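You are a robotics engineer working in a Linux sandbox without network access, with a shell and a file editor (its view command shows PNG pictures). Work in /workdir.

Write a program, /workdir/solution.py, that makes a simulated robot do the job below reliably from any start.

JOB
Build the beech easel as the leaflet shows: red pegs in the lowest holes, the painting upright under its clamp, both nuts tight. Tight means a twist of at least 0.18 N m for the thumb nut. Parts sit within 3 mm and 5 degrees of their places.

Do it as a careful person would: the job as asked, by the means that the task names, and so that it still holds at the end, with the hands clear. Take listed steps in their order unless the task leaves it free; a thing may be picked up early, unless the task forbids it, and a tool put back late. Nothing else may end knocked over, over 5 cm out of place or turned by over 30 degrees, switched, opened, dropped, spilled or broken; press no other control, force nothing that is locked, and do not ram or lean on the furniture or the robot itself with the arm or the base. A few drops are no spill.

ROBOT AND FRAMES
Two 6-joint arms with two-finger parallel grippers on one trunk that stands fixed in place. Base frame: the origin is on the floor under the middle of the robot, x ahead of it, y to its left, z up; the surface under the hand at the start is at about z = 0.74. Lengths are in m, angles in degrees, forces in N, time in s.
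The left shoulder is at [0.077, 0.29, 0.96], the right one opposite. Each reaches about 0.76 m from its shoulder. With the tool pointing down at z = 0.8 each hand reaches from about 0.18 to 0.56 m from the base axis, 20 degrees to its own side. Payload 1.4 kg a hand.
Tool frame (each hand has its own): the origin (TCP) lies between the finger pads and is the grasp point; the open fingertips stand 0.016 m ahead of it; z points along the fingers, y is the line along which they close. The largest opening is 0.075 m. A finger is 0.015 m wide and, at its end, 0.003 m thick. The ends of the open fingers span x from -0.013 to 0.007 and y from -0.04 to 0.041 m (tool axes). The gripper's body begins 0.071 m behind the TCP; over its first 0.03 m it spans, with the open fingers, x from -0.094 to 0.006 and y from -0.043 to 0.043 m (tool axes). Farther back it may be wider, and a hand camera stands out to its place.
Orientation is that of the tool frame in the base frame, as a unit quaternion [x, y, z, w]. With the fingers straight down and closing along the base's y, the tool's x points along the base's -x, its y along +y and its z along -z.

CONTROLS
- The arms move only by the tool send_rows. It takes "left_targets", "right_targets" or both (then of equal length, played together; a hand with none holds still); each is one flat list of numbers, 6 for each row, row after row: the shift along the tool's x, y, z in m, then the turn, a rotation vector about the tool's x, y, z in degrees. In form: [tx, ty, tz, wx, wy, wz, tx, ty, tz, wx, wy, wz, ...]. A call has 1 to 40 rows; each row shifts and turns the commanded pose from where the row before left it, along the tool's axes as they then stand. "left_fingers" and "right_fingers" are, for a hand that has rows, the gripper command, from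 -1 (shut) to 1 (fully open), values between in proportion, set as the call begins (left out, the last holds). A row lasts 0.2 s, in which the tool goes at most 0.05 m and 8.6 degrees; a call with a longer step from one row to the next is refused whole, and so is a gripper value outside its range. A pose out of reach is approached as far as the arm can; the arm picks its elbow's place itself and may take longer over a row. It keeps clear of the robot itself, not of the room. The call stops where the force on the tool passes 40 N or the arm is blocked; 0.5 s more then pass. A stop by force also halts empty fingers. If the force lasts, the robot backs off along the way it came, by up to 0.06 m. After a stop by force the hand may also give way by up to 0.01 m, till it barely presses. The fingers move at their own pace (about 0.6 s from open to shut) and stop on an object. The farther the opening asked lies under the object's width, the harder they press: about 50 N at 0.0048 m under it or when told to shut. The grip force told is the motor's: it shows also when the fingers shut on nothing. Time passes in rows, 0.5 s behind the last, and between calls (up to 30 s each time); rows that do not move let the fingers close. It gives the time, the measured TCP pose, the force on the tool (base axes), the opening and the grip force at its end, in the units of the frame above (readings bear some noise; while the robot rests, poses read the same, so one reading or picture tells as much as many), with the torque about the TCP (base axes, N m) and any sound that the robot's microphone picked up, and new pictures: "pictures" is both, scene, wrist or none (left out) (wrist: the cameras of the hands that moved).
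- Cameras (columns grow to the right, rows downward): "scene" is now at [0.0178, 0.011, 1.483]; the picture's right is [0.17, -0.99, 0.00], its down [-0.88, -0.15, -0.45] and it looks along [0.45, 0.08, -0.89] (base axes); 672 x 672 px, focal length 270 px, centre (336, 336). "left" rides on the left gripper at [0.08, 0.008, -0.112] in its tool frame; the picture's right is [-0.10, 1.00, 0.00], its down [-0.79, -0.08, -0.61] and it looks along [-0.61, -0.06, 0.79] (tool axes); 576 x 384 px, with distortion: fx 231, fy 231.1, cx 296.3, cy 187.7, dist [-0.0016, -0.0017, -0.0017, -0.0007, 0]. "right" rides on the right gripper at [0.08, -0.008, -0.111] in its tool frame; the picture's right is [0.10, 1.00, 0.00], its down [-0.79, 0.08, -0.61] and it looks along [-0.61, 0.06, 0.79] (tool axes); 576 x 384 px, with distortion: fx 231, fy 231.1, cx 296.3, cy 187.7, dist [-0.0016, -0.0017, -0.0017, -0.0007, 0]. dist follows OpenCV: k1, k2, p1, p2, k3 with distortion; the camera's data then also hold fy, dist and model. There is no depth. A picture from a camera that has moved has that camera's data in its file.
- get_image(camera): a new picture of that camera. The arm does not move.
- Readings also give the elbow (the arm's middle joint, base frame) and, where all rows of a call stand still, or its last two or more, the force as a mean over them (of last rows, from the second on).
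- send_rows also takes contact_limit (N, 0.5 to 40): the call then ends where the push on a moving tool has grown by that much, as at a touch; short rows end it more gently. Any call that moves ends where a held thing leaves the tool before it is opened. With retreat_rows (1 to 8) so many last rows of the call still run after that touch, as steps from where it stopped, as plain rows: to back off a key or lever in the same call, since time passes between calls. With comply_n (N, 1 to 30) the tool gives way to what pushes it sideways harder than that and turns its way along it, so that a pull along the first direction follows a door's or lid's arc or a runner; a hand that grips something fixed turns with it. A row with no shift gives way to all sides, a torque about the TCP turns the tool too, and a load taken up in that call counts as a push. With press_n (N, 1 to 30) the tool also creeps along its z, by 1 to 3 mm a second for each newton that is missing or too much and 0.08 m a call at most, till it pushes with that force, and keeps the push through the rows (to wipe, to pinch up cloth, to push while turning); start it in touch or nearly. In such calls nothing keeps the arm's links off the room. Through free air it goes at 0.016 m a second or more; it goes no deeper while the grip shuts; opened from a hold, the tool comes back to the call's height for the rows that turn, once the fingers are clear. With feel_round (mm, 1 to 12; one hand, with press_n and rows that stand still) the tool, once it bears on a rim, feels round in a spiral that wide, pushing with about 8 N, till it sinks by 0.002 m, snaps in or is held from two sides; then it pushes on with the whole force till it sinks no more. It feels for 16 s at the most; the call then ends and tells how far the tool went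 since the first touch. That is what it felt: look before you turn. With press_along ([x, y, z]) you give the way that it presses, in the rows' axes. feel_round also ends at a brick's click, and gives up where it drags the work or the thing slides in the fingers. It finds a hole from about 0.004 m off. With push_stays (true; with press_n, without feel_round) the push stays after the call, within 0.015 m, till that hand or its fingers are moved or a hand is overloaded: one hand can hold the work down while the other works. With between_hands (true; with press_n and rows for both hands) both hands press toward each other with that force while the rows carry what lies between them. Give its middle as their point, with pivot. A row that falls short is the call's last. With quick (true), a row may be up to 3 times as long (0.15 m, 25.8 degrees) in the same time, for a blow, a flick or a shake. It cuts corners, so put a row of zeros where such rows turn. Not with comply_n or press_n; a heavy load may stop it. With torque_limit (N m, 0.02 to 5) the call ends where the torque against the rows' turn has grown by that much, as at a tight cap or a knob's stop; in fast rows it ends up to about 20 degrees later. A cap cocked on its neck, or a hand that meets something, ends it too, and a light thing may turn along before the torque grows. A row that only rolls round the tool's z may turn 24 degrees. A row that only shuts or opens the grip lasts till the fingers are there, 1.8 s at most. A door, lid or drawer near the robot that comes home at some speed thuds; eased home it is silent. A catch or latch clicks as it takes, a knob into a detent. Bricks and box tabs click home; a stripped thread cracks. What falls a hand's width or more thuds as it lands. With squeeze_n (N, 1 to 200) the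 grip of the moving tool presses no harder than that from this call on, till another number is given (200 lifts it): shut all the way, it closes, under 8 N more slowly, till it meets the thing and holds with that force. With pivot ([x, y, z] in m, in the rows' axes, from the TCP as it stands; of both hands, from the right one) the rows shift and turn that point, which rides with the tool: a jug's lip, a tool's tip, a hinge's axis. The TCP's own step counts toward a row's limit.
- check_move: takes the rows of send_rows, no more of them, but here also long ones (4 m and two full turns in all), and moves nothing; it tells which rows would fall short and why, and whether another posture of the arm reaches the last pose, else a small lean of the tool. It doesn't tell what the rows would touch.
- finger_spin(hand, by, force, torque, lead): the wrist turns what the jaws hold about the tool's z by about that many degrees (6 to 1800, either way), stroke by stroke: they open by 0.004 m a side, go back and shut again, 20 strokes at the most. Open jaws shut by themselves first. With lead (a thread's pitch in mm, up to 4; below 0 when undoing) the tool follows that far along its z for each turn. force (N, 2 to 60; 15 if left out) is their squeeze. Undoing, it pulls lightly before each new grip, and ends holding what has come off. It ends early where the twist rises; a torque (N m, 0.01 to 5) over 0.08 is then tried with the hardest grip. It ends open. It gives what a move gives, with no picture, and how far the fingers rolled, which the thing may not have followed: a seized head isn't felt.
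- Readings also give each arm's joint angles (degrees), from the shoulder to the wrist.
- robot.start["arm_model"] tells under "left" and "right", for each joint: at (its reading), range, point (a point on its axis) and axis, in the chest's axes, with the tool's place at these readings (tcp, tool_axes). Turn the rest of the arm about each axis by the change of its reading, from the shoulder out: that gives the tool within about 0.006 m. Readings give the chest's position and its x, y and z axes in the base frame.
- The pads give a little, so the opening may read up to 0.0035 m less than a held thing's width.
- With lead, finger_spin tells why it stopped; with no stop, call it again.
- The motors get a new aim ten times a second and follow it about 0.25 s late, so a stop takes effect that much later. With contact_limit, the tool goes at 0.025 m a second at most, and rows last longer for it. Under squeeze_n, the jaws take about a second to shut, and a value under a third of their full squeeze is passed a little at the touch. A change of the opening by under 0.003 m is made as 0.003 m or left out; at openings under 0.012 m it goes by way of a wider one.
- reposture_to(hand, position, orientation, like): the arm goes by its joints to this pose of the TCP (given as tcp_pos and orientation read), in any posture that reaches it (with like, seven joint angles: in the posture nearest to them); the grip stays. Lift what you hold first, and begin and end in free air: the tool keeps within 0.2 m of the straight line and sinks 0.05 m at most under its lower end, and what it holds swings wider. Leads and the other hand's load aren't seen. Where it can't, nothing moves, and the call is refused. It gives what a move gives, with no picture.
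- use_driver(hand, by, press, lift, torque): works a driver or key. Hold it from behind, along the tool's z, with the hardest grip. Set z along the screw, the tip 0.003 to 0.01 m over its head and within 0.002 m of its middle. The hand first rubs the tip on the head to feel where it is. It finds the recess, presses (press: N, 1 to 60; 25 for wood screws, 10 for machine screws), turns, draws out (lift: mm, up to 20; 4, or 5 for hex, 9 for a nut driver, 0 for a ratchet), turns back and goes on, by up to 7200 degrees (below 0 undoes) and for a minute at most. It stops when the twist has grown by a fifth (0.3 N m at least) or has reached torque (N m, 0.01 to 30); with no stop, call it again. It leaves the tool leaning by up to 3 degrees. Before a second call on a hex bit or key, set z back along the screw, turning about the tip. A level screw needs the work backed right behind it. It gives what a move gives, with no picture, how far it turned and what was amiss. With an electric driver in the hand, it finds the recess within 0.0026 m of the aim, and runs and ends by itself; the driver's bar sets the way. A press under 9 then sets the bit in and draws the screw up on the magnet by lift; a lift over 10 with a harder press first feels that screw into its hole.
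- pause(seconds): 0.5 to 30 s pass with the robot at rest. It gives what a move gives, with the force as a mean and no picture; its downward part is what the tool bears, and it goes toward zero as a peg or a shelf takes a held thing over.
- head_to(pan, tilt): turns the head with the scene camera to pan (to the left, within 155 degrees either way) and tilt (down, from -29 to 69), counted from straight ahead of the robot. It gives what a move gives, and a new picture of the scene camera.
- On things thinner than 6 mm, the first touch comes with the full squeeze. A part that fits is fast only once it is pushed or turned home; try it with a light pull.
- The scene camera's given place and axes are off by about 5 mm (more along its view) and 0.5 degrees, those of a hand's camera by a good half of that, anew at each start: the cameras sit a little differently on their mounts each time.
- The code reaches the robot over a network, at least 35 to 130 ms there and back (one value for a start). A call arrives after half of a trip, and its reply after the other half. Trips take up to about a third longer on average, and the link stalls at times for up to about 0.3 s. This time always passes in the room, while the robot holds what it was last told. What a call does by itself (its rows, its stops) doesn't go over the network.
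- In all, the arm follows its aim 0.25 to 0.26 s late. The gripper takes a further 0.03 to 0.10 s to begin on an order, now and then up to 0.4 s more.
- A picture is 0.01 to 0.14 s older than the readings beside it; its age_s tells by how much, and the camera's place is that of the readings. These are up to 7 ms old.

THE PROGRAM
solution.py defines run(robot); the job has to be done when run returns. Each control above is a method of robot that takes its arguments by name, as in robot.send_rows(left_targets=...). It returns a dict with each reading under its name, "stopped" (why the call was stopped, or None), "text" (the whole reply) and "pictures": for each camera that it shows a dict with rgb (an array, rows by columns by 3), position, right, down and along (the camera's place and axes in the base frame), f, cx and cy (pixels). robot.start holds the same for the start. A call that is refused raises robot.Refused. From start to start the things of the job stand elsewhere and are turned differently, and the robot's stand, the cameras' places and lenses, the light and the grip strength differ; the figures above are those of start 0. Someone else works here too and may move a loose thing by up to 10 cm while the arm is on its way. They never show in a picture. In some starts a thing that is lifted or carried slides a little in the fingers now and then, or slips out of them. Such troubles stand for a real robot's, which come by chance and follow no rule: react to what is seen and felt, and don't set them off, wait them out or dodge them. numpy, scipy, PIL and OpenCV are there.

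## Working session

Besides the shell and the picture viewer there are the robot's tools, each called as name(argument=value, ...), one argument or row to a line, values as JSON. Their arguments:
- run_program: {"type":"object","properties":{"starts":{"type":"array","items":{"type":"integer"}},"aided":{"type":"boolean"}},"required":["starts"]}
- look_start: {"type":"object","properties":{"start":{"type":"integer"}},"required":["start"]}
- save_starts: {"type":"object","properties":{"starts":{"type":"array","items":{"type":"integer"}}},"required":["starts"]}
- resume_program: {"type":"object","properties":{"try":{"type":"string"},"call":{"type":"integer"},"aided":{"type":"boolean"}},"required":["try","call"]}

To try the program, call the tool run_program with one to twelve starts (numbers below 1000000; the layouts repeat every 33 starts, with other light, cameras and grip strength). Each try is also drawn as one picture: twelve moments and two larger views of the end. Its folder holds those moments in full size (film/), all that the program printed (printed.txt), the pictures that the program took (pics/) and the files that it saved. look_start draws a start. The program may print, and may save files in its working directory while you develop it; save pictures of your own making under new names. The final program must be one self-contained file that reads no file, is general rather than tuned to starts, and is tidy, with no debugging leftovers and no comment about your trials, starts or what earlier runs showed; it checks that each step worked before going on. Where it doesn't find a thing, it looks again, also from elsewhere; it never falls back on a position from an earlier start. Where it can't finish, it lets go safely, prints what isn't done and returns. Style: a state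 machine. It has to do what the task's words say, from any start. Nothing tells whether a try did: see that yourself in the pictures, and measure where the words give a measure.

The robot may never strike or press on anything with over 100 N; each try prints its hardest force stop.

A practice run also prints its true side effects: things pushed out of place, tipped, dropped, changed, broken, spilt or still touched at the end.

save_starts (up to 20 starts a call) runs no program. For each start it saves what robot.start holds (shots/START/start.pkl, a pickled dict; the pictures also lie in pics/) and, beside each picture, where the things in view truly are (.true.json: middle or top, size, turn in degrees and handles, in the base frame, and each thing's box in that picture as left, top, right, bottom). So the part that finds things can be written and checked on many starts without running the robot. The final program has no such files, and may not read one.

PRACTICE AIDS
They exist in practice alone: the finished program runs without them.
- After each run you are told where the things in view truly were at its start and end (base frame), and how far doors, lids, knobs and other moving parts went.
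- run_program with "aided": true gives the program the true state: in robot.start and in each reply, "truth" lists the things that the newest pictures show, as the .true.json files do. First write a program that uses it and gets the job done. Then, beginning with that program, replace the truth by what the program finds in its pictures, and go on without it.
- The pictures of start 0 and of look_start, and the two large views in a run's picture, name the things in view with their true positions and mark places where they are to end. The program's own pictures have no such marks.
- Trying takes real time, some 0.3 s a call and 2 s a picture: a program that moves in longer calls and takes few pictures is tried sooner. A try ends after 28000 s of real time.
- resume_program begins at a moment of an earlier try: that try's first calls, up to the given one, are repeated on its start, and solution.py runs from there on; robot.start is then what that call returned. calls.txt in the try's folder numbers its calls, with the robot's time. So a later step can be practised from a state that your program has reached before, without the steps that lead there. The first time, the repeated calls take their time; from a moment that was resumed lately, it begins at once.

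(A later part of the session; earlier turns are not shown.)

```bash
cd /workdir/dev; wc -l *.py | tail -80; cat planner.py
```

```text
   188 arms.py
   193 belief.py
   782 builder.py
    10 c4.py
    14 crop.py
    22 dbg.py
     3 e1.py
    33 e10.py
     3 e11.py
     3 e12.py
    20 e2.py
    71 e3.py
    69 e4.py
    93 e5.py
    18 e6.py
    17 e7.py
    17 e8.py
    29 e9.py
     6 ed.py
   150 eye.py
    25 fake.py
   314 finder.py
   146 grasps.py
   176 harness.py
    18 head.py
   155 kin.py
    32 lay.py
     6 lib.py
    16 mk.py
   171 parts.py
   557 planner.py
     5 q.py
    26 replay.py
   121 routes.py
   139 shapes.py
    15 sheet.py
    17 sm.py
   191 space.py
    20 st.py
    33 t_col.py
    10 t_cup.py
    46 t_find.py
    27 t_fit.py
     8 t_fit2.py
    24 t_hist.py
    19 t_k.py
    23 t_lag.py
    13 t_lag2.py
    10 t_lag3.py
    17 t_lag4.py
    24 t_peg.py
    43 t_plan.py
    30 t_site.py
    25 t_tip.py
    16 t_transit.py
     7 t_x.py
    15 v.py
    22 view.py
   182 world.py
  4485 total

# ---------------------------------------------------------------- what to move next, and how

@dataclass
class Move:
    """One part taken by one hand and put in a seat (target in the easel's frame) or on the table.

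    The closing fingers turn the part by `swing`. A part that is out of reach is raked nearer instead;
    one that lies on the wrong side is let go tilted, so that it tips over; a hauled one takes the easel along.
    """
    cost: float
    part: Part
    hand: str
    grasp: Grasps
    slack: tuple
    swing: np.ndarray
    target: np.ndarray
    seat: int = None
    raked: bool = False
    tipped: bool = False
    hauled: bool = False
    origin: np.ndarray = None
    watched: bool = False
    braced: bool = False
    misses: int = 0
    retakes: int = 0
    strokes: int = 0
    turned: float = 0.0
    loaded: int = 0
    tight: bool = False
    tried: list = field(default_factory=list)
    shunned: list = field(default_factory=list)


def cheapest(moves):
    return min(filter(None, moves), key=lambda move: move.cost, default=None)


def parked(hand):
    side = SIDE[hand]
    return ik(hand, at(SHOULDER[hand] * [1, 1, 0]) @ rz(70 * side) @ shift(0.24, 0, 1.0) @ DOWN)


def lookouts(hand):
    """Joint angles from which a hand's camera sees a good piece of the table."""
    poses = [at(SHOULDER[hand] * [1, 1, 0]) @ rz(azimuth * SIDE[hand]) @ shift(radius, 0, 0.92) @ ry(pitch) @ DOWN
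             for radius, pitch in ((0.27, 8), (0.42, -5)) for azimuth in (-45, -15, 15, 40)]
    return ik(hand, np.array(poses + [poses[2] @ rz(90 * SIDE[hand])]))


def risk(cost):
    """One step that is very hard weighs more than several that are somewhat hard."""
    return cost + 0.05 * np.square(cost)


def best_few(cost, count, within=3.0):
    """Some of the cheap options, the cheapest first."""
    order = np.argsort(cost)[:(cost < cost.min(initial=1e6) + within).sum()]
    return order[np.unique((np.linspace(0, 1, count) ** 2 * (len(order) - 1)).astype(int))] if len(order) else order


class Planner:
    FOOTPRINT = np.array([[[-100, 100], [-14, 14], [0, 60]], [[-85, 85], [-123, 30], [0, 60]],
                          [[-26, 26], [-169, -123], [0, 60]]]) * MM
    SLACKS = np.array([0.028, 0.016, 0.009])
    ELBOW_ROOM = 0.03
    LIFT = 0.035
    DETOUR, DEAD_END = 1.5, 30.0

    def __init__(self, world):
        self.world, self.site, self.failed, self.hauls = world, None, [], 0

    def easel(self):
        return self.site if self.world.sill.seat is None else self.world.sill.pose()

    def offset(self, hand):
        return self.world.tools[hand].offset()

    def loose(self, kind=None):
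        return [part for part in self.world.parts if part.loose() and kind in (None, part.kind)]

    def open_seats(self, kind):
        taken = [part.seat for part in self.world.parts if part.kind is kind]
        return [seat for seat in range(len(kind.seats)) if seat not in taken]

    def obstacles(self, without=()):
        obstacles = Obstacles()
        obstacles.boxes += self.world.furniture.boxes
        for part in self.world.parts:
            if part.found and part not in without and not isinstance(part.parent, Tool):
                obstacles.add_part(part.kind, part.pose(), part)
        return obstacles

    def obstacles_then(self, kind, without=()):
        """The obstacles as they will be when it is the turn of a kind of part."""
        earlier = ORDER[:ORDER.index(kind)]
        obstacles = self.obstacles([part for part in self.loose() if part.kind in earlier] + list(without))
        for other in earlier:
            for seat in self.open_seats(other):
                obstacles.add_part(other, self.easel() @ other.seats[seat])
        return obstacles

    def room(self, hand, poses, width, obstacles, slacks=SLACKS):
        """The cost of the room that arm and hand have along some ways (n, k, 4, 4), and the best opening."""
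        q, other = ik(hand, poses), whole_arm(OTHER[hand], parked(OTHER[hand]))
        cost = np.full((len(slacks), len(poses)), np.inf)
        for k, w in itertools.product(range(len(slacks)), np.unique(width)):
            which = (width == w) & (cost.min(0) > 0.3 * k)
            if which.any():
                space = Space(hand, min(w + slacks[k], FULL_OPENING), obstacles, other=other)
                room = space.clearance(q[which].reshape(-1, 6), 2.0).reshape(which.sum(), -1).min(1)
                cost[k, which] = room_cost(room) + 0.3 * k
        return cost.min(0), slacks[cost.argmin(0)]

    def ways(self, T, grasps):
        """The tool's poses on the way to a part on the table, at it, and lifted."""
        grip = T @ grasps.poses
        return np.stack([grip @ shift(z=-grasps.overlap - 0.012), grip, shift(z=self.LIFT) @ grip], -3)

    def swings(self, part, grasps):
        """The turns (in its frame) that a part may make as it is gripped, with their costs: none first, then some."""
        kind, T = part.kind, part.pose()
        if kind.round and abs(T[2, 2]) > 0.5:
            yield kind.spins[:, None] @ np.tile(SAME, (len(grasps.cost), 1, 1)), 0.0
            return
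        others, balls = self.obstacles([part]), part_balls(kind, 0.02)
        for angles in ([0], [-10, 10], [-20, 20], [-35, 35])[:4 if kind.name == 'peg' else 3]:
            poses = about((T @ grasps.poses)[:, :3, 3], rz(np.array(angles))[:, None]) @ T
            room = others.clearance(carried(poses.reshape(-1, 4, 4), balls)).reshape(poses.shape[:2]) if any(angles) else FAR
            yield inv(T) @ poses, np.where(room > 0.003, angles[-1] / 4, np.inf)

    def picks(self, part, hand, obstacles):
        """For each grasp of a loose part: its cost, the opening, and how the part swings."""
        T = part.pose()
        grasps = grasps_of(part.kind.name, upward_axis(T))
        for swings, cost in self.swings(part, grasps):
            ways = self.ways(T @ swings, grasps)
            cost, slack = cost + reach_cost(hand, ways, self.offset(hand)), np.zeros(ways.shape[:2])
            which = np.isfinite(cost)
            if which.any():
                room, slack[which] = self.room(hand, ways[which][:, :2], grasps.width[np.nonzero(which)[1]], obstacles)
                cost[which] += room
            for failed_hand, tool in self.failed:
                distance, angle = gap(ways[:, :, 1], tool)
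                cost += 2.0 * ((failed_hand == hand) & (distance < 0.015) & (angle < 12))
            if np.isfinite(cost).any():
                break
        best = cost.argmin(0), np.arange(len(grasps.cost))
        return cost[best], slack[best], swings[best]

    def arm_cost(self, kind, seat, hand, easel, poses):
        """How hard it is for an arm to follow the ways (n, k, 4, 4) of some fittings, and one of the routes."""
        ways, offset = easel @ poses, self.offset(hand)
        tilted = np.min([reach_cost(hand, easel @ (moves @ poses[:, 2:3]), offset) for moves in tilts_of(kind.name, seat)], 0)
        if kind.name == 'nut':
            tilted = np.minimum(tilted, 3)
        return np.maximum(reach_cost(hand, ways, offset), tilted) + span_cost(hand, ways[..., 2, :, :]) * (kind.entry > 0)

    def fits(self, kind, up, seat, hand, obstacles, count=200):
        """The fittings that an arm can do where the easel is, with their costs."""
        fittings, easel = fittings_of(kind.name, up, seat, hand), self.easel()
        cost = fittings.cost + self.arm_cost(kind, seat, hand, easel, fittings.poses)
        room, order = np.full(len(cost), np.inf), np.argsort(cost)[:np.isfinite(cost).sum()]
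        for first in range(0, len(order), count):
            which = order[first:first + count]
            width = grasps_of(kind.name, up).width[fittings.grasp[which]]
            ways = easel @ fittings.poses[which]
            room[which] = self.room(hand, ways, width, obstacles, self.SLACKS[1:])[0] + body_cost(hand, ways[:, 2])
            if np.isfinite(room).any() or first > 200:
                break
        return fittings, cost + room

    def pokes(self, kind, seat, hand, obstacles):
        """The tool's poses (easel's frame) in which an arm can push a part home where the easel is, with their costs."""
        ways, cost = pokes_of(kind.name, seat, hand)
        cost = cost + reach_cost(hand, self.easel() @ ways, self.offset(hand))
        some = np.argsort(cost)[:min(200, np.isfinite(cost).sum())]
        if not len(some):
            return ways[:1, 1], np.full(1, np.inf)
        room = self.room(hand, self.easel() @ ways[some, :1], np.zeros(len(some)), obstacles, np.zeros(1))[0]
        return ways[some, 1], cost[some] + room + body_cost(hand, self.easel() @ ways[some, 1])

    # -------- where the easel is built

    def choose_site(self):
        """Finds where the easel is best built: every seat within easy reach, few loose parts in the way."""
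        x, y, yaw = [a.ravel() for a in np.meshgrid(np.arange(0.25, 0.56, 0.01), np.arange(-0.42, 0.43, 0.02),
                                                    np.arange(0, 360, 10.0))]
        sites = shift(x, y, TABLE_Z) @ rz(yaw) @ shift(y=-POSTS_Y * MM)
        outline = apply(sites, np.vstack([corners(box.ravel()) for box in self.FOOTPRINT]))
        sites = sites[self.world.table_room(outline).min(1) > 0.018]
        fetch = {(kind, hand): self.fetch_cost(kind, hand) for kind in ORDER for hand in HANDS}
        cost = sum(np.minimum(*[risk(self.rough_fit(kind, seat, hand, sites)) + fetch[kind, hand] for hand in HANDS])
                   for kind in ORDER for seat in range(len(kind.seats)))
        cost += sum(np.minimum(*[risk(self.rough_poke(seat, hand, sites)) for hand in HANDS]) for seat in (0, 1))
        sites, cost = sites[np.argsort(cost)[:1500]], np.sort(cost)[:1500]
        area = Obstacles().add(SAME, self.FOOTPRINT)
        crowding = sum(0.4 * (area.clearance(carried(inv(sites) @ part.pose(), part_balls(part.kind, 0.03))) < self.ELBOW_ROOM)
                       for part in self.world.parts[1:])
        afar = np.maximum(*[norm(apply(sites, Y * POSTS_Y * MM)[:, :2] - SHOULDER[hand][:2]) for hand in HANDS])
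        crowding += np.square(np.maximum(afar - 0.64, 0) / 0.08)
        rated = []
        for k in np.argsort(cost + crowding):
            if all(np.dot(gap(sites[k], site), [30, 0.06]) > 1 for _, site in rated):
                self.site = sites[k]
                rated.append(((self.site_cost(fetch) + cost[k]) / 2 + crowding[k], self.site))
            if np.isfinite([total for total, _ in rated]).sum() > 7 or len(rated) > 60:
                break
        total, site = min(rated, key=lambda rating: rating[0], default=(np.inf, None))
        self.site = site if np.isfinite(total) else None
        return self.site is not None

    def fetch_cost(self, kind, hand):
        """The cost of having the other hand pass on those parts of a kind that lie too far off."""
        far = [self.picks(part, hand, self.obstacles(self.loose()))[0].min() > 3 for part in self.loose(kind)]
        return np.mean(far) * (4.0 if kind is self.world.sill.kind else 0.5)

    def rough_fit(self, kind, seat, hand, sites):
        fittings = fittings_of(kind.name, upward_axis(kind.rest), seat, hand)
        some = best_few(fittings.cost, 60, 5.0)
        ways, cost = fittings.poses[some], fittings.cost[some]
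        return self.tabled(hand, sites, ways[:, 2], lambda easel: self.arm_cost(kind, seat, hand, easel, ways) + cost)

    def rough_poke(self, seat, hand, sites):
        ways, cost = pokes_of('peg', seat, hand)
        return self.tabled(hand, sites, ways[:, 1], lambda easel: reach_cost(hand, easel @ ways, self.offset(hand)) + cost)

    @staticmethod
    def tabled(hand, sites, poses, costs):
        """The least cost of working in one of some poses at many sites, allowing for a little drift.

        The arm's share comes from a table by distance and turn as seen from the shoulder.
        """
        shoulder, distances, turns = SHOULDER[hand] * [1, 1, 0], np.arange(0.16, 0.67, 0.02), np.arange(-180, 181, 10.0)
        grid = at(shoulder) @ shift(distances[:, None], 0, TABLE_Z) @ rz(turns) @ shift(y=-POSTS_Y * MM)
        table = RegularGridInterpolator((distances, turns), np.minimum(costs(grid[:, :, None, None]), 20), 'linear', False, 20)
        posts = apply(sites, Y * POSTS_Y * MM) - shoulder
        turn = (heading(sites[:, :3, 0]) - heading(posts) + 180) % 360 - 180
        ahead, index = np.unique(np.round(shift(y=-sites[:, 1, 3]) @ sites, 6), axis=0, return_inverse=True)
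        body = body_cost(hand, (ahead[:, None] @ poses).reshape(-1, 4, 4)).reshape(len(ahead), -1)[index.ravel()]
        here, *drifted = [(table((norm(posts[:, :2]) + out, np.clip(turn + round, -180, 180))) + body).min(1)
                          for out, round in ((0, 0), (-0.016, 0), (0.016, 0), (0, -5), (0, 5))]
        return (here + np.max(drifted, 0)) / 2

    def site_cost(self, fetch):
        obstacles = self.obstacles_then(ORDER[-1], self.loose())
        total = sum(min(risk(self.pokes(KINDS['peg'], seat, hand, obstacles)[1].min()) for hand in HANDS) for seat in (0, 1))
        for kind in sorted(ORDER, key=lambda kind: kind.name not in ('peg', 'ledge', 'upright')):
            obstacles = self.obstacles_then(kind, self.loose())
            for seat in range(len(kind.seats)) if np.isfinite(total) else ():
                total += min(risk(self.fits(kind, upward_axis(kind.rest), seat, hand, obstacles, 25)[1].min(initial=np.inf))
                             + fetch[kind, hand] for hand in HANDS)
        return total

    def may_go_home(self, distance, angle):
        """Whether the easel has drifted from its site by more than so much, and the site is free."""
        area = Obstacles().add(self.site, self.FOOTPRINT)
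        room = min([FAR] + [area.clearance(carried(part.pose()[None], part_balls(part.kind)))[0] for part in self.loose()])
        return (np.array(gap(self.site, self.easel())) > (distance, angle)).any() and room > 0.012

    def way_home(self, hand):
        """The tool's pose that takes the easel, held by a part, back to its site; None if that is needless or not free."""
< truncated lines 324-398 >
...clear(balls, parts)
            move = cleared or (move if move and move.cost < self.DEAD_END else cheapest(map(self.unblock, parts)) or move)
        return move

    def intrudes(self, part):
        """Whether a loose part lies where the easel is to stand, or so near that it could not be taken later."""
        balls = carried(part.pose()[None], part_balls(part.kind))
        if part is self.world.sill or not self.open_seats(KINDS['upright']):
            return False
        if Obstacles().add(self.easel(), self.FOOTPRINT).clearance(balls)[0] < self.ELBOW_ROOM - 0.01:
            return True
        if Obstacles().add(self.easel(), self.FOOTPRINT + [-0.06, 0.06]).clearance(balls)[0] >= FAR:
            return False
        now, later = self.obstacles([p for p in self.loose() if p is not part]), self.obstacles_then(part.kind, [p for p in self.loose() if p is not part])
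        return (all(self.picks(part, hand, later)[0].min() > 4 for hand in HANDS)
                and any(self.picks(part, hand, now)[0].min() < 2.5 for hand in HANDS))

    def ideal(self, part):
        """The least cost of fitting a part if no loose part were in the way, and the room that this takes."""
        kind, up, best = part.kind, upward_axis(part.pose()), (np.inf, None)
        for hand, seat in itertools.product(HANDS, self.open_seats(kind)):
            fittings, cost = self.fits(kind, up, seat, hand, self.obstacles(self.loose()), 25)
            if cost.min(initial=np.inf) < best[0]:
                best = cost.min(), self.swept(hand, self.easel() @ fittings.poses[cost.argmin()])
        return best

    @staticmethod
    def swept(hand, poses):
        return carried(poses, hand_balls(hand, 0.05)).reshape(-1, 4)

    def clear(self, balls, kept):
        """A move that takes some loose part out of the room that the hand needs."""
        blockers = [] if balls is None else self.obstacles(kept).touched(balls[None], 0.008)
        return cheapest(self.aside(part, balls) for part in blockers if part in self.loose())

    def unblock(self, part):
        """A move that makes a part easier to take: a neighbour is put aside, or it is raked nearer."""
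        T, fixed = part.pose(), self.obstacles([other for other in self.loose() if other is not part])
        grasps, moves = grasps_of(part.kind.name, upward_axis(T)), []
        for hand in HANDS:
            cost, _, swings = self.picks(part, hand, fixed)
            blocked = (self.picks(part, hand, self.obstacles())[0] + grasps.cost).min() > (cost + grasps.cost).min() + 1.5
            for k in best_few(cost + grasps.cost, 3) if blocked and not any(moves) else ():
                moves.append(self.clear(self.swept(hand, self.ways(T @ swings[k], grasps[k])), [part]))
        return cheapest(moves) or self.rake(part)

    def direct(self, part):
        """The cheapest move of a part straight into a seat, or None."""
        kind, up, moves = part.kind, upward_axis(part.pose()), []
        for hand in HANDS:
            pick, slack, swings = self.picks(part, hand, self.obstacles())
            for seat in self.open_seats(kind) if np.isfinite(pick).any() else ():
                fittings, cost = self.fits(kind, up, seat, hand, self.obstacles([part]))
                total = cost + pick[fittings.grasp]
                if np.isfinite(total).any():
                    k = total.argmin()
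                    g = fittings.grasp[k]
                    moves.append(Move(total[k], part, hand, grasps_of(kind.name, up)[g], (slack[g], fittings.slack[k]), swings[g],
                                      kind.seats[seat] @ kind.spins[fittings.spin[k]], seat))
        return cheapest(moves)

    def free_places(self, part, up, avoid=None):
        """Poses on the table where a part could be laid with an axis up, and how crowded each is."""
        kind = part.kind
        x, y, yaw = [a.ravel() for a in np.meshgrid(np.arange(0.22, 0.58, 0.025), np.arange(-0.58, 0.59, 0.025),
                                                    np.arange(0, 360, 90.0 if kind.round and abs(up[2]) == 1 else 20.0))]
        places = shift(x, y) @ rz(yaw) @ resting(kind, up)
        places = places[self.world.table_room(apply(places, corners(np.c_[kind.shape.lo, kind.shape.hi].ravel()))).min(1) > 0.015]
        balls = carried(places, part_balls(kind, 0.025))
        room = self.obstacles([part]).clearance(balls)
        if part is not self.world.sill:
            room = np.minimum(room, Obstacles().add(self.easel(), self.FOOTPRINT).clearance(balls) - self.ELBOW_ROOM + 0.012)
        keep = room > 0.016
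        if avoid is not None:
            low = avoid[avoid[:, 2] < TABLE_Z + kind.shape.hi[2] + 0.04]
            low = np.vstack([low[::len(low) // 150 + 1], avoid[:1]])
            keep[keep] = Obstacles().add_part(kind, SAME).clearance(carried(inv(places[keep]), low)) > 0.02
        return places[keep], np.square(np.maximum(0.038 - room[keep], 0) / 0.016)

    def put_down(self, move):
        """A free place on the table for a held part, away from those that did not work, or None."""
        part, hand = move.part, move.hand
        places, crowding = self.free_places(part, upward_axis(move.origin))
        ways = self.ways(places, move.grasp)
        cost = reach_cost(hand, ways, self.offset(hand)) + crowding + 5 * norm(places[:, :3, 3] - move.origin[:3, 3])
        cost += sum(5.0 * (norm(places[:, :3, 3] - T[:3, 3]) < 0.06) for T in move.shunned)
        some = np.argsort(cost)[:min(150, np.isfinite(cost).sum())]
        if len(some):
            cost = cost[some] + self.room(hand, ways[some], np.full(len(some), move.grasp.width), self.obstacles(), self.SLACKS[1:2])[0]
            return places[some[cost.argmin()]] if np.isfinite(cost).any() else None

    def onward(self, part, places, obstacles):
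        """For places on the table and each hand: some ways to take the part from there to a seat, costed by reach."""
        kind, up = part.kind, upward_axis(part.pose())
        grasps, options = grasps_of(kind.name, up), []
        spins = kind.spins[::3] if kind.round else SAME[None]
        for hand in HANDS:
            by_grasp = np.full(len(grasps.cost), np.inf)
            for seat in self.open_seats(kind):
                fittings, cost = self.fits(kind, up, seat, hand, obstacles, 80)
                np.minimum.at(by_grasp, fittings.grasp, cost)
            some = best_few(by_grasp, 12)
            if len(some):
                ways = self.ways((places[:, None] @ spins)[:, :, None], grasps[some]).reshape(len(places), -1, 3, 4, 4)
                cost = reach_cost(hand, ways, self.offset(hand)) + np.tile(by_grasp[some], len(spins))
                options.append((hand, ways, np.tile(grasps.width[some], len(spins)), cost))
        return options

    def aside(self, part, avoid=None):
        """A move to a free place on the table, costed together with the best move from there into a seat."""
        kind, T = part.kind, part.pose()
        if part.moves >= 5:
            return None
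        grasps, (places, crowding) = grasps_of(kind.name, upward_axis(T)), self.free_places(part, upward_axis(T), avoid)
        others, later, lay = self.obstacles([part]), self.obstacles_then(kind, [part]), []
        for hand in HANDS:
            pick, slack, swings = self.picks(part, hand, self.obstacles())
            some = best_few(pick + grasps.cost, 14)
            if len(some) and len(places):
                cost = reach_cost(hand, self.ways(places[:, None], grasps[some]), self.offset(hand)) + pick[some] + grasps.cost[some]
                lay.append((hand, grasps[some], slack[some], swings[some], 0.3 * cost))
        there = np.min([cost.min(1) for *_, cost in lay] + [np.full(len(places), np.inf)], 0)
        keep = np.nonzero(np.isfinite(there))[0]
        if not len(keep):
            return None
        places, there = places[keep], there[keep]
        toll = self.DETOUR * (1 + part.moves) + crowding[keep] + norm(places[:, :3, 3] - T[:3, 3])
        onward = self.onward(part, places, later)
        halfway = self.DEAD_END + 30 * norm(places[:, :2, 3] - [0.38, self.easel()[1, 3] / 2])
        hope = toll + there + np.min([cost.min(1) for *_, cost in onward] + [halfway], 0)
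        best = None
        for n, i in enumerate(np.argsort(hope)[:300]):
            if best and (best.cost < hope[i] + 0.5 or n > 40 and best.cost < self.DEAD_END):
                break
            then = halfway[i]
            for hand, ways, width, cost in onward:
                which = np.isfinite(cost[i])
                if which.any():
                    then = min(then, (cost[i, which] + self.room(hand, ways[i, which], width[which], later)[0]).min())
            for hand, chosen, slack, swings, cost in lay:
                which = np.nonzero(np.isfinite(cost[keep[i]]))[0]
                if len(which) and toll[i] + there[i] + then < (best.cost if best else np.inf):
                    room, release = self.room(hand, self.ways(places[i], chosen[which]), chosen.width[which], others, self.SLACKS[1:])
                    total = toll[i] + cost[keep[i], which] + room + then
                    k, g = total.argmin(), which[total.argmin()]
                    if np.isfinite(total[k]):
                        best = cheapest([best, Move(total[k], part, hand, chosen[g], (slack[g], release[k]), swings[g], places[i])])
        return best

    def tip(self, part):
        """A move that gives an overturned part a quarter turn toward its usual way up, or None."""
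        kind, T, moves = part.kind, part.pose(), []
        up, usual = np.array(upward_axis(T)), np.array(upward_axis(kind.rest))
        grasps, others = grasps_of(kind.name, tuple(up)), self.obstacles([part])
        goals = [usual] if up @ usual == 0 else [np.array(way) for way in ways_up(kind) if up @ way == 0]
        picks = {hand: self.picks(part, hand, self.obstacles()) for hand in HANDS}
        for goal, tilt in itertools.product(goals, (0, 10, 20) if kind.round else (0, 28)):
            places, crowding = self.free_places(part, unit(goal + up * math.tan(math.radians(tilt))))
            toll = crowding + norm(places[:, :3, 3] - T[:3, 3]) + 4 * norm(places[:, :2, 3] - [0.38, T[1, 3] / 2])
            for (hand, (pick, slack, swings)), height in itertools.product(picks.items(), (0.002, 0.007, 0.012, 0.018)):
                some = np.nonzero(np.isfinite(pick))[0]
                if len(some) and len(places) and part.moves < 8:
                    room = hand_room(hand, shift(z=height) @ places[0] @ grasps.poses[some], grasps.width[some], Obstacles())[0]
                    first = room_cost(room) + pick[some] + 0.3 * grasps.cost[some] + height / 0.004 + tilt / 30
                    some, first = some[best_few(first, 10)], first[best_few(first, 10)]
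                    ways = self.ways(shift(z=height) @ places[:, None], grasps[some])
                    cost = reach_cost(hand, ways, self.offset(hand)) + first + toll[:, None]
                    i, k = np.unravel_index(np.argsort(cost, None)[:min(40, np.isfinite(cost).sum())], cost.shape)
                    if len(i):
                        cost = cost[i, k] + self.room(hand, ways[i, k], grasps.width[some[k]], others, self.SLACKS[2:])[0]
                        place, g = shift(z=height) @ places[i[cost.argmin()]], some[k[cost.argmin()]]
                        move = Move(cost.min(), part, hand, grasps[g], (slack[g], self.SLACKS[2]), swings[g], place, tipped=True)
                        moves += [move] * int(cost.min() < np.inf)
        return cheapest(moves)

    def poke(self, part):
        """A move that pushes a seated part home with the shut fingers, or None."""
        seat, moves = part.kind.seats[part.seat], []
        for hand in HANDS:
            poses, cost = self.pokes(part.kind, part.seat, hand, self.obstacles([part]))
            grasp = Grasps(inv(seat) @ poses[cost.argmin()], 0.0, 0.008, 0.0)
            moves += [Move(cost.min(), part, hand, grasp, (0, 0), SAME, seat, part.seat)] * int(cost.min() < np.inf)
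        return cheapest(moves)

    def brace(self, hand, x, busy):
        """The tool's pose (easel's frame) in which the shut fingers press the sill down near some x, or None."""
        tools = fingertips(-UP, np.r_[0:360:20.0], (35, 45, 55, 65, 80), np.r_[0:360:30.0])[0]
        along = np.repeat([-85, -28, 0, 28, 85], len(tools)) * MM
        poses = shift(along, 0.002, 0.028) @ np.tile(tools, (5, 1, 1))
        ways = self.easel() @ shift(z=np.array([0.03, 0.01])) @ poses[:, None]
        cost = reach_cost(hand, ways, self.offset(hand)) + np.square((along - x) / 0.05)
        some = np.nonzero(np.isfinite(cost))[0]
        if len(some):
            room = Space(hand, 0.0, self.obstacles(), other=busy).clearance(ik(hand, ways[some]).reshape(-1, 6), 2.0)
            cost[some] += room_cost(room.reshape(-1, 2).min(1) - 0.003) + body_cost(hand, ways[some, 1])
        return poses[cost.argmin()] if cost.min() < np.inf else None

    def rake(self, part):
        """A move that lays the shut fingers over a lying part and draws it nearer, or None."""
        T, shape, moves = part.pose(), part.kind.shape, []
        flat = at(part.middle() * [1, 1, 0]) @ rz(heading(T[:3, int(abs(T[2, 0]) > 0.7)]))
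        others, balls = self.obstacles([part]), part_balls(part.kind, 0.02)
        pitch, roll = [a.ravel() for a in np.meshgrid((20, 30, 38, 45, 50), (0, -60, 60, -90, 90))]
        for hand, axes, pull in itertools.product(HANDS, flat @ rz(np.arange(0, 360, 90)), (0.05, 0.09)):
            away, back = flat[:2, 3] - SHOULDER[hand][:2], at(-pull * axes[:3, 0])
            far, half, top = apply(inv(axes) @ T, corners(np.c_[shape.lo, shape.hi].ravel())).max(0)
            gain = norm(away) - norm(away + back[:2, 3])
            if gain < 0.4 * pull or top > TABLE_Z + 0.04 or part.moves >= 5:
                continue
            blocked = others.clearance(carried(line(T, back @ T, 0.01), balls)).min() < 0.003
            for reach, toll in ((far + 0.014, 0), (far + 0.006, 1), (0.0, 3))[:3 if far > 0.02 else 2]:
                tip = at(apply(axes, (reach, 0, top + 0.004))) @ rz(heading(away))
                tools = tip @ ry(-pitch) @ DOWN @ rz(roll) @ shift(z=-0.016)
                ways = np.stack([tools @ shift(z=-0.02), shift(z=-0.008) @ tools, back @ tools], 1)
                cost = 0.3 * reach_cost(hand, ways, self.offset(hand)) + pitch / 25 + toll + 5 * blocked - 40 * gain + 0.05 / half
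                which = np.nonzero(np.isfinite(cost))[0]
                if len(which):
                    cost = cost[which] + self.room(hand, ways[which], np.zeros(len(which)), others, np.zeros(1))[0]
                    grasp = Grasps(inv(T) @ tools[which[cost.argmin()]], 0.0, 0.008, 0.0)
                    moves += [Move(cost.min(), part, hand, grasp, (0, 0), SAME, back @ T, raked=True)] * int(cost.min() < np.inf)
        return cheapest(moves)
```

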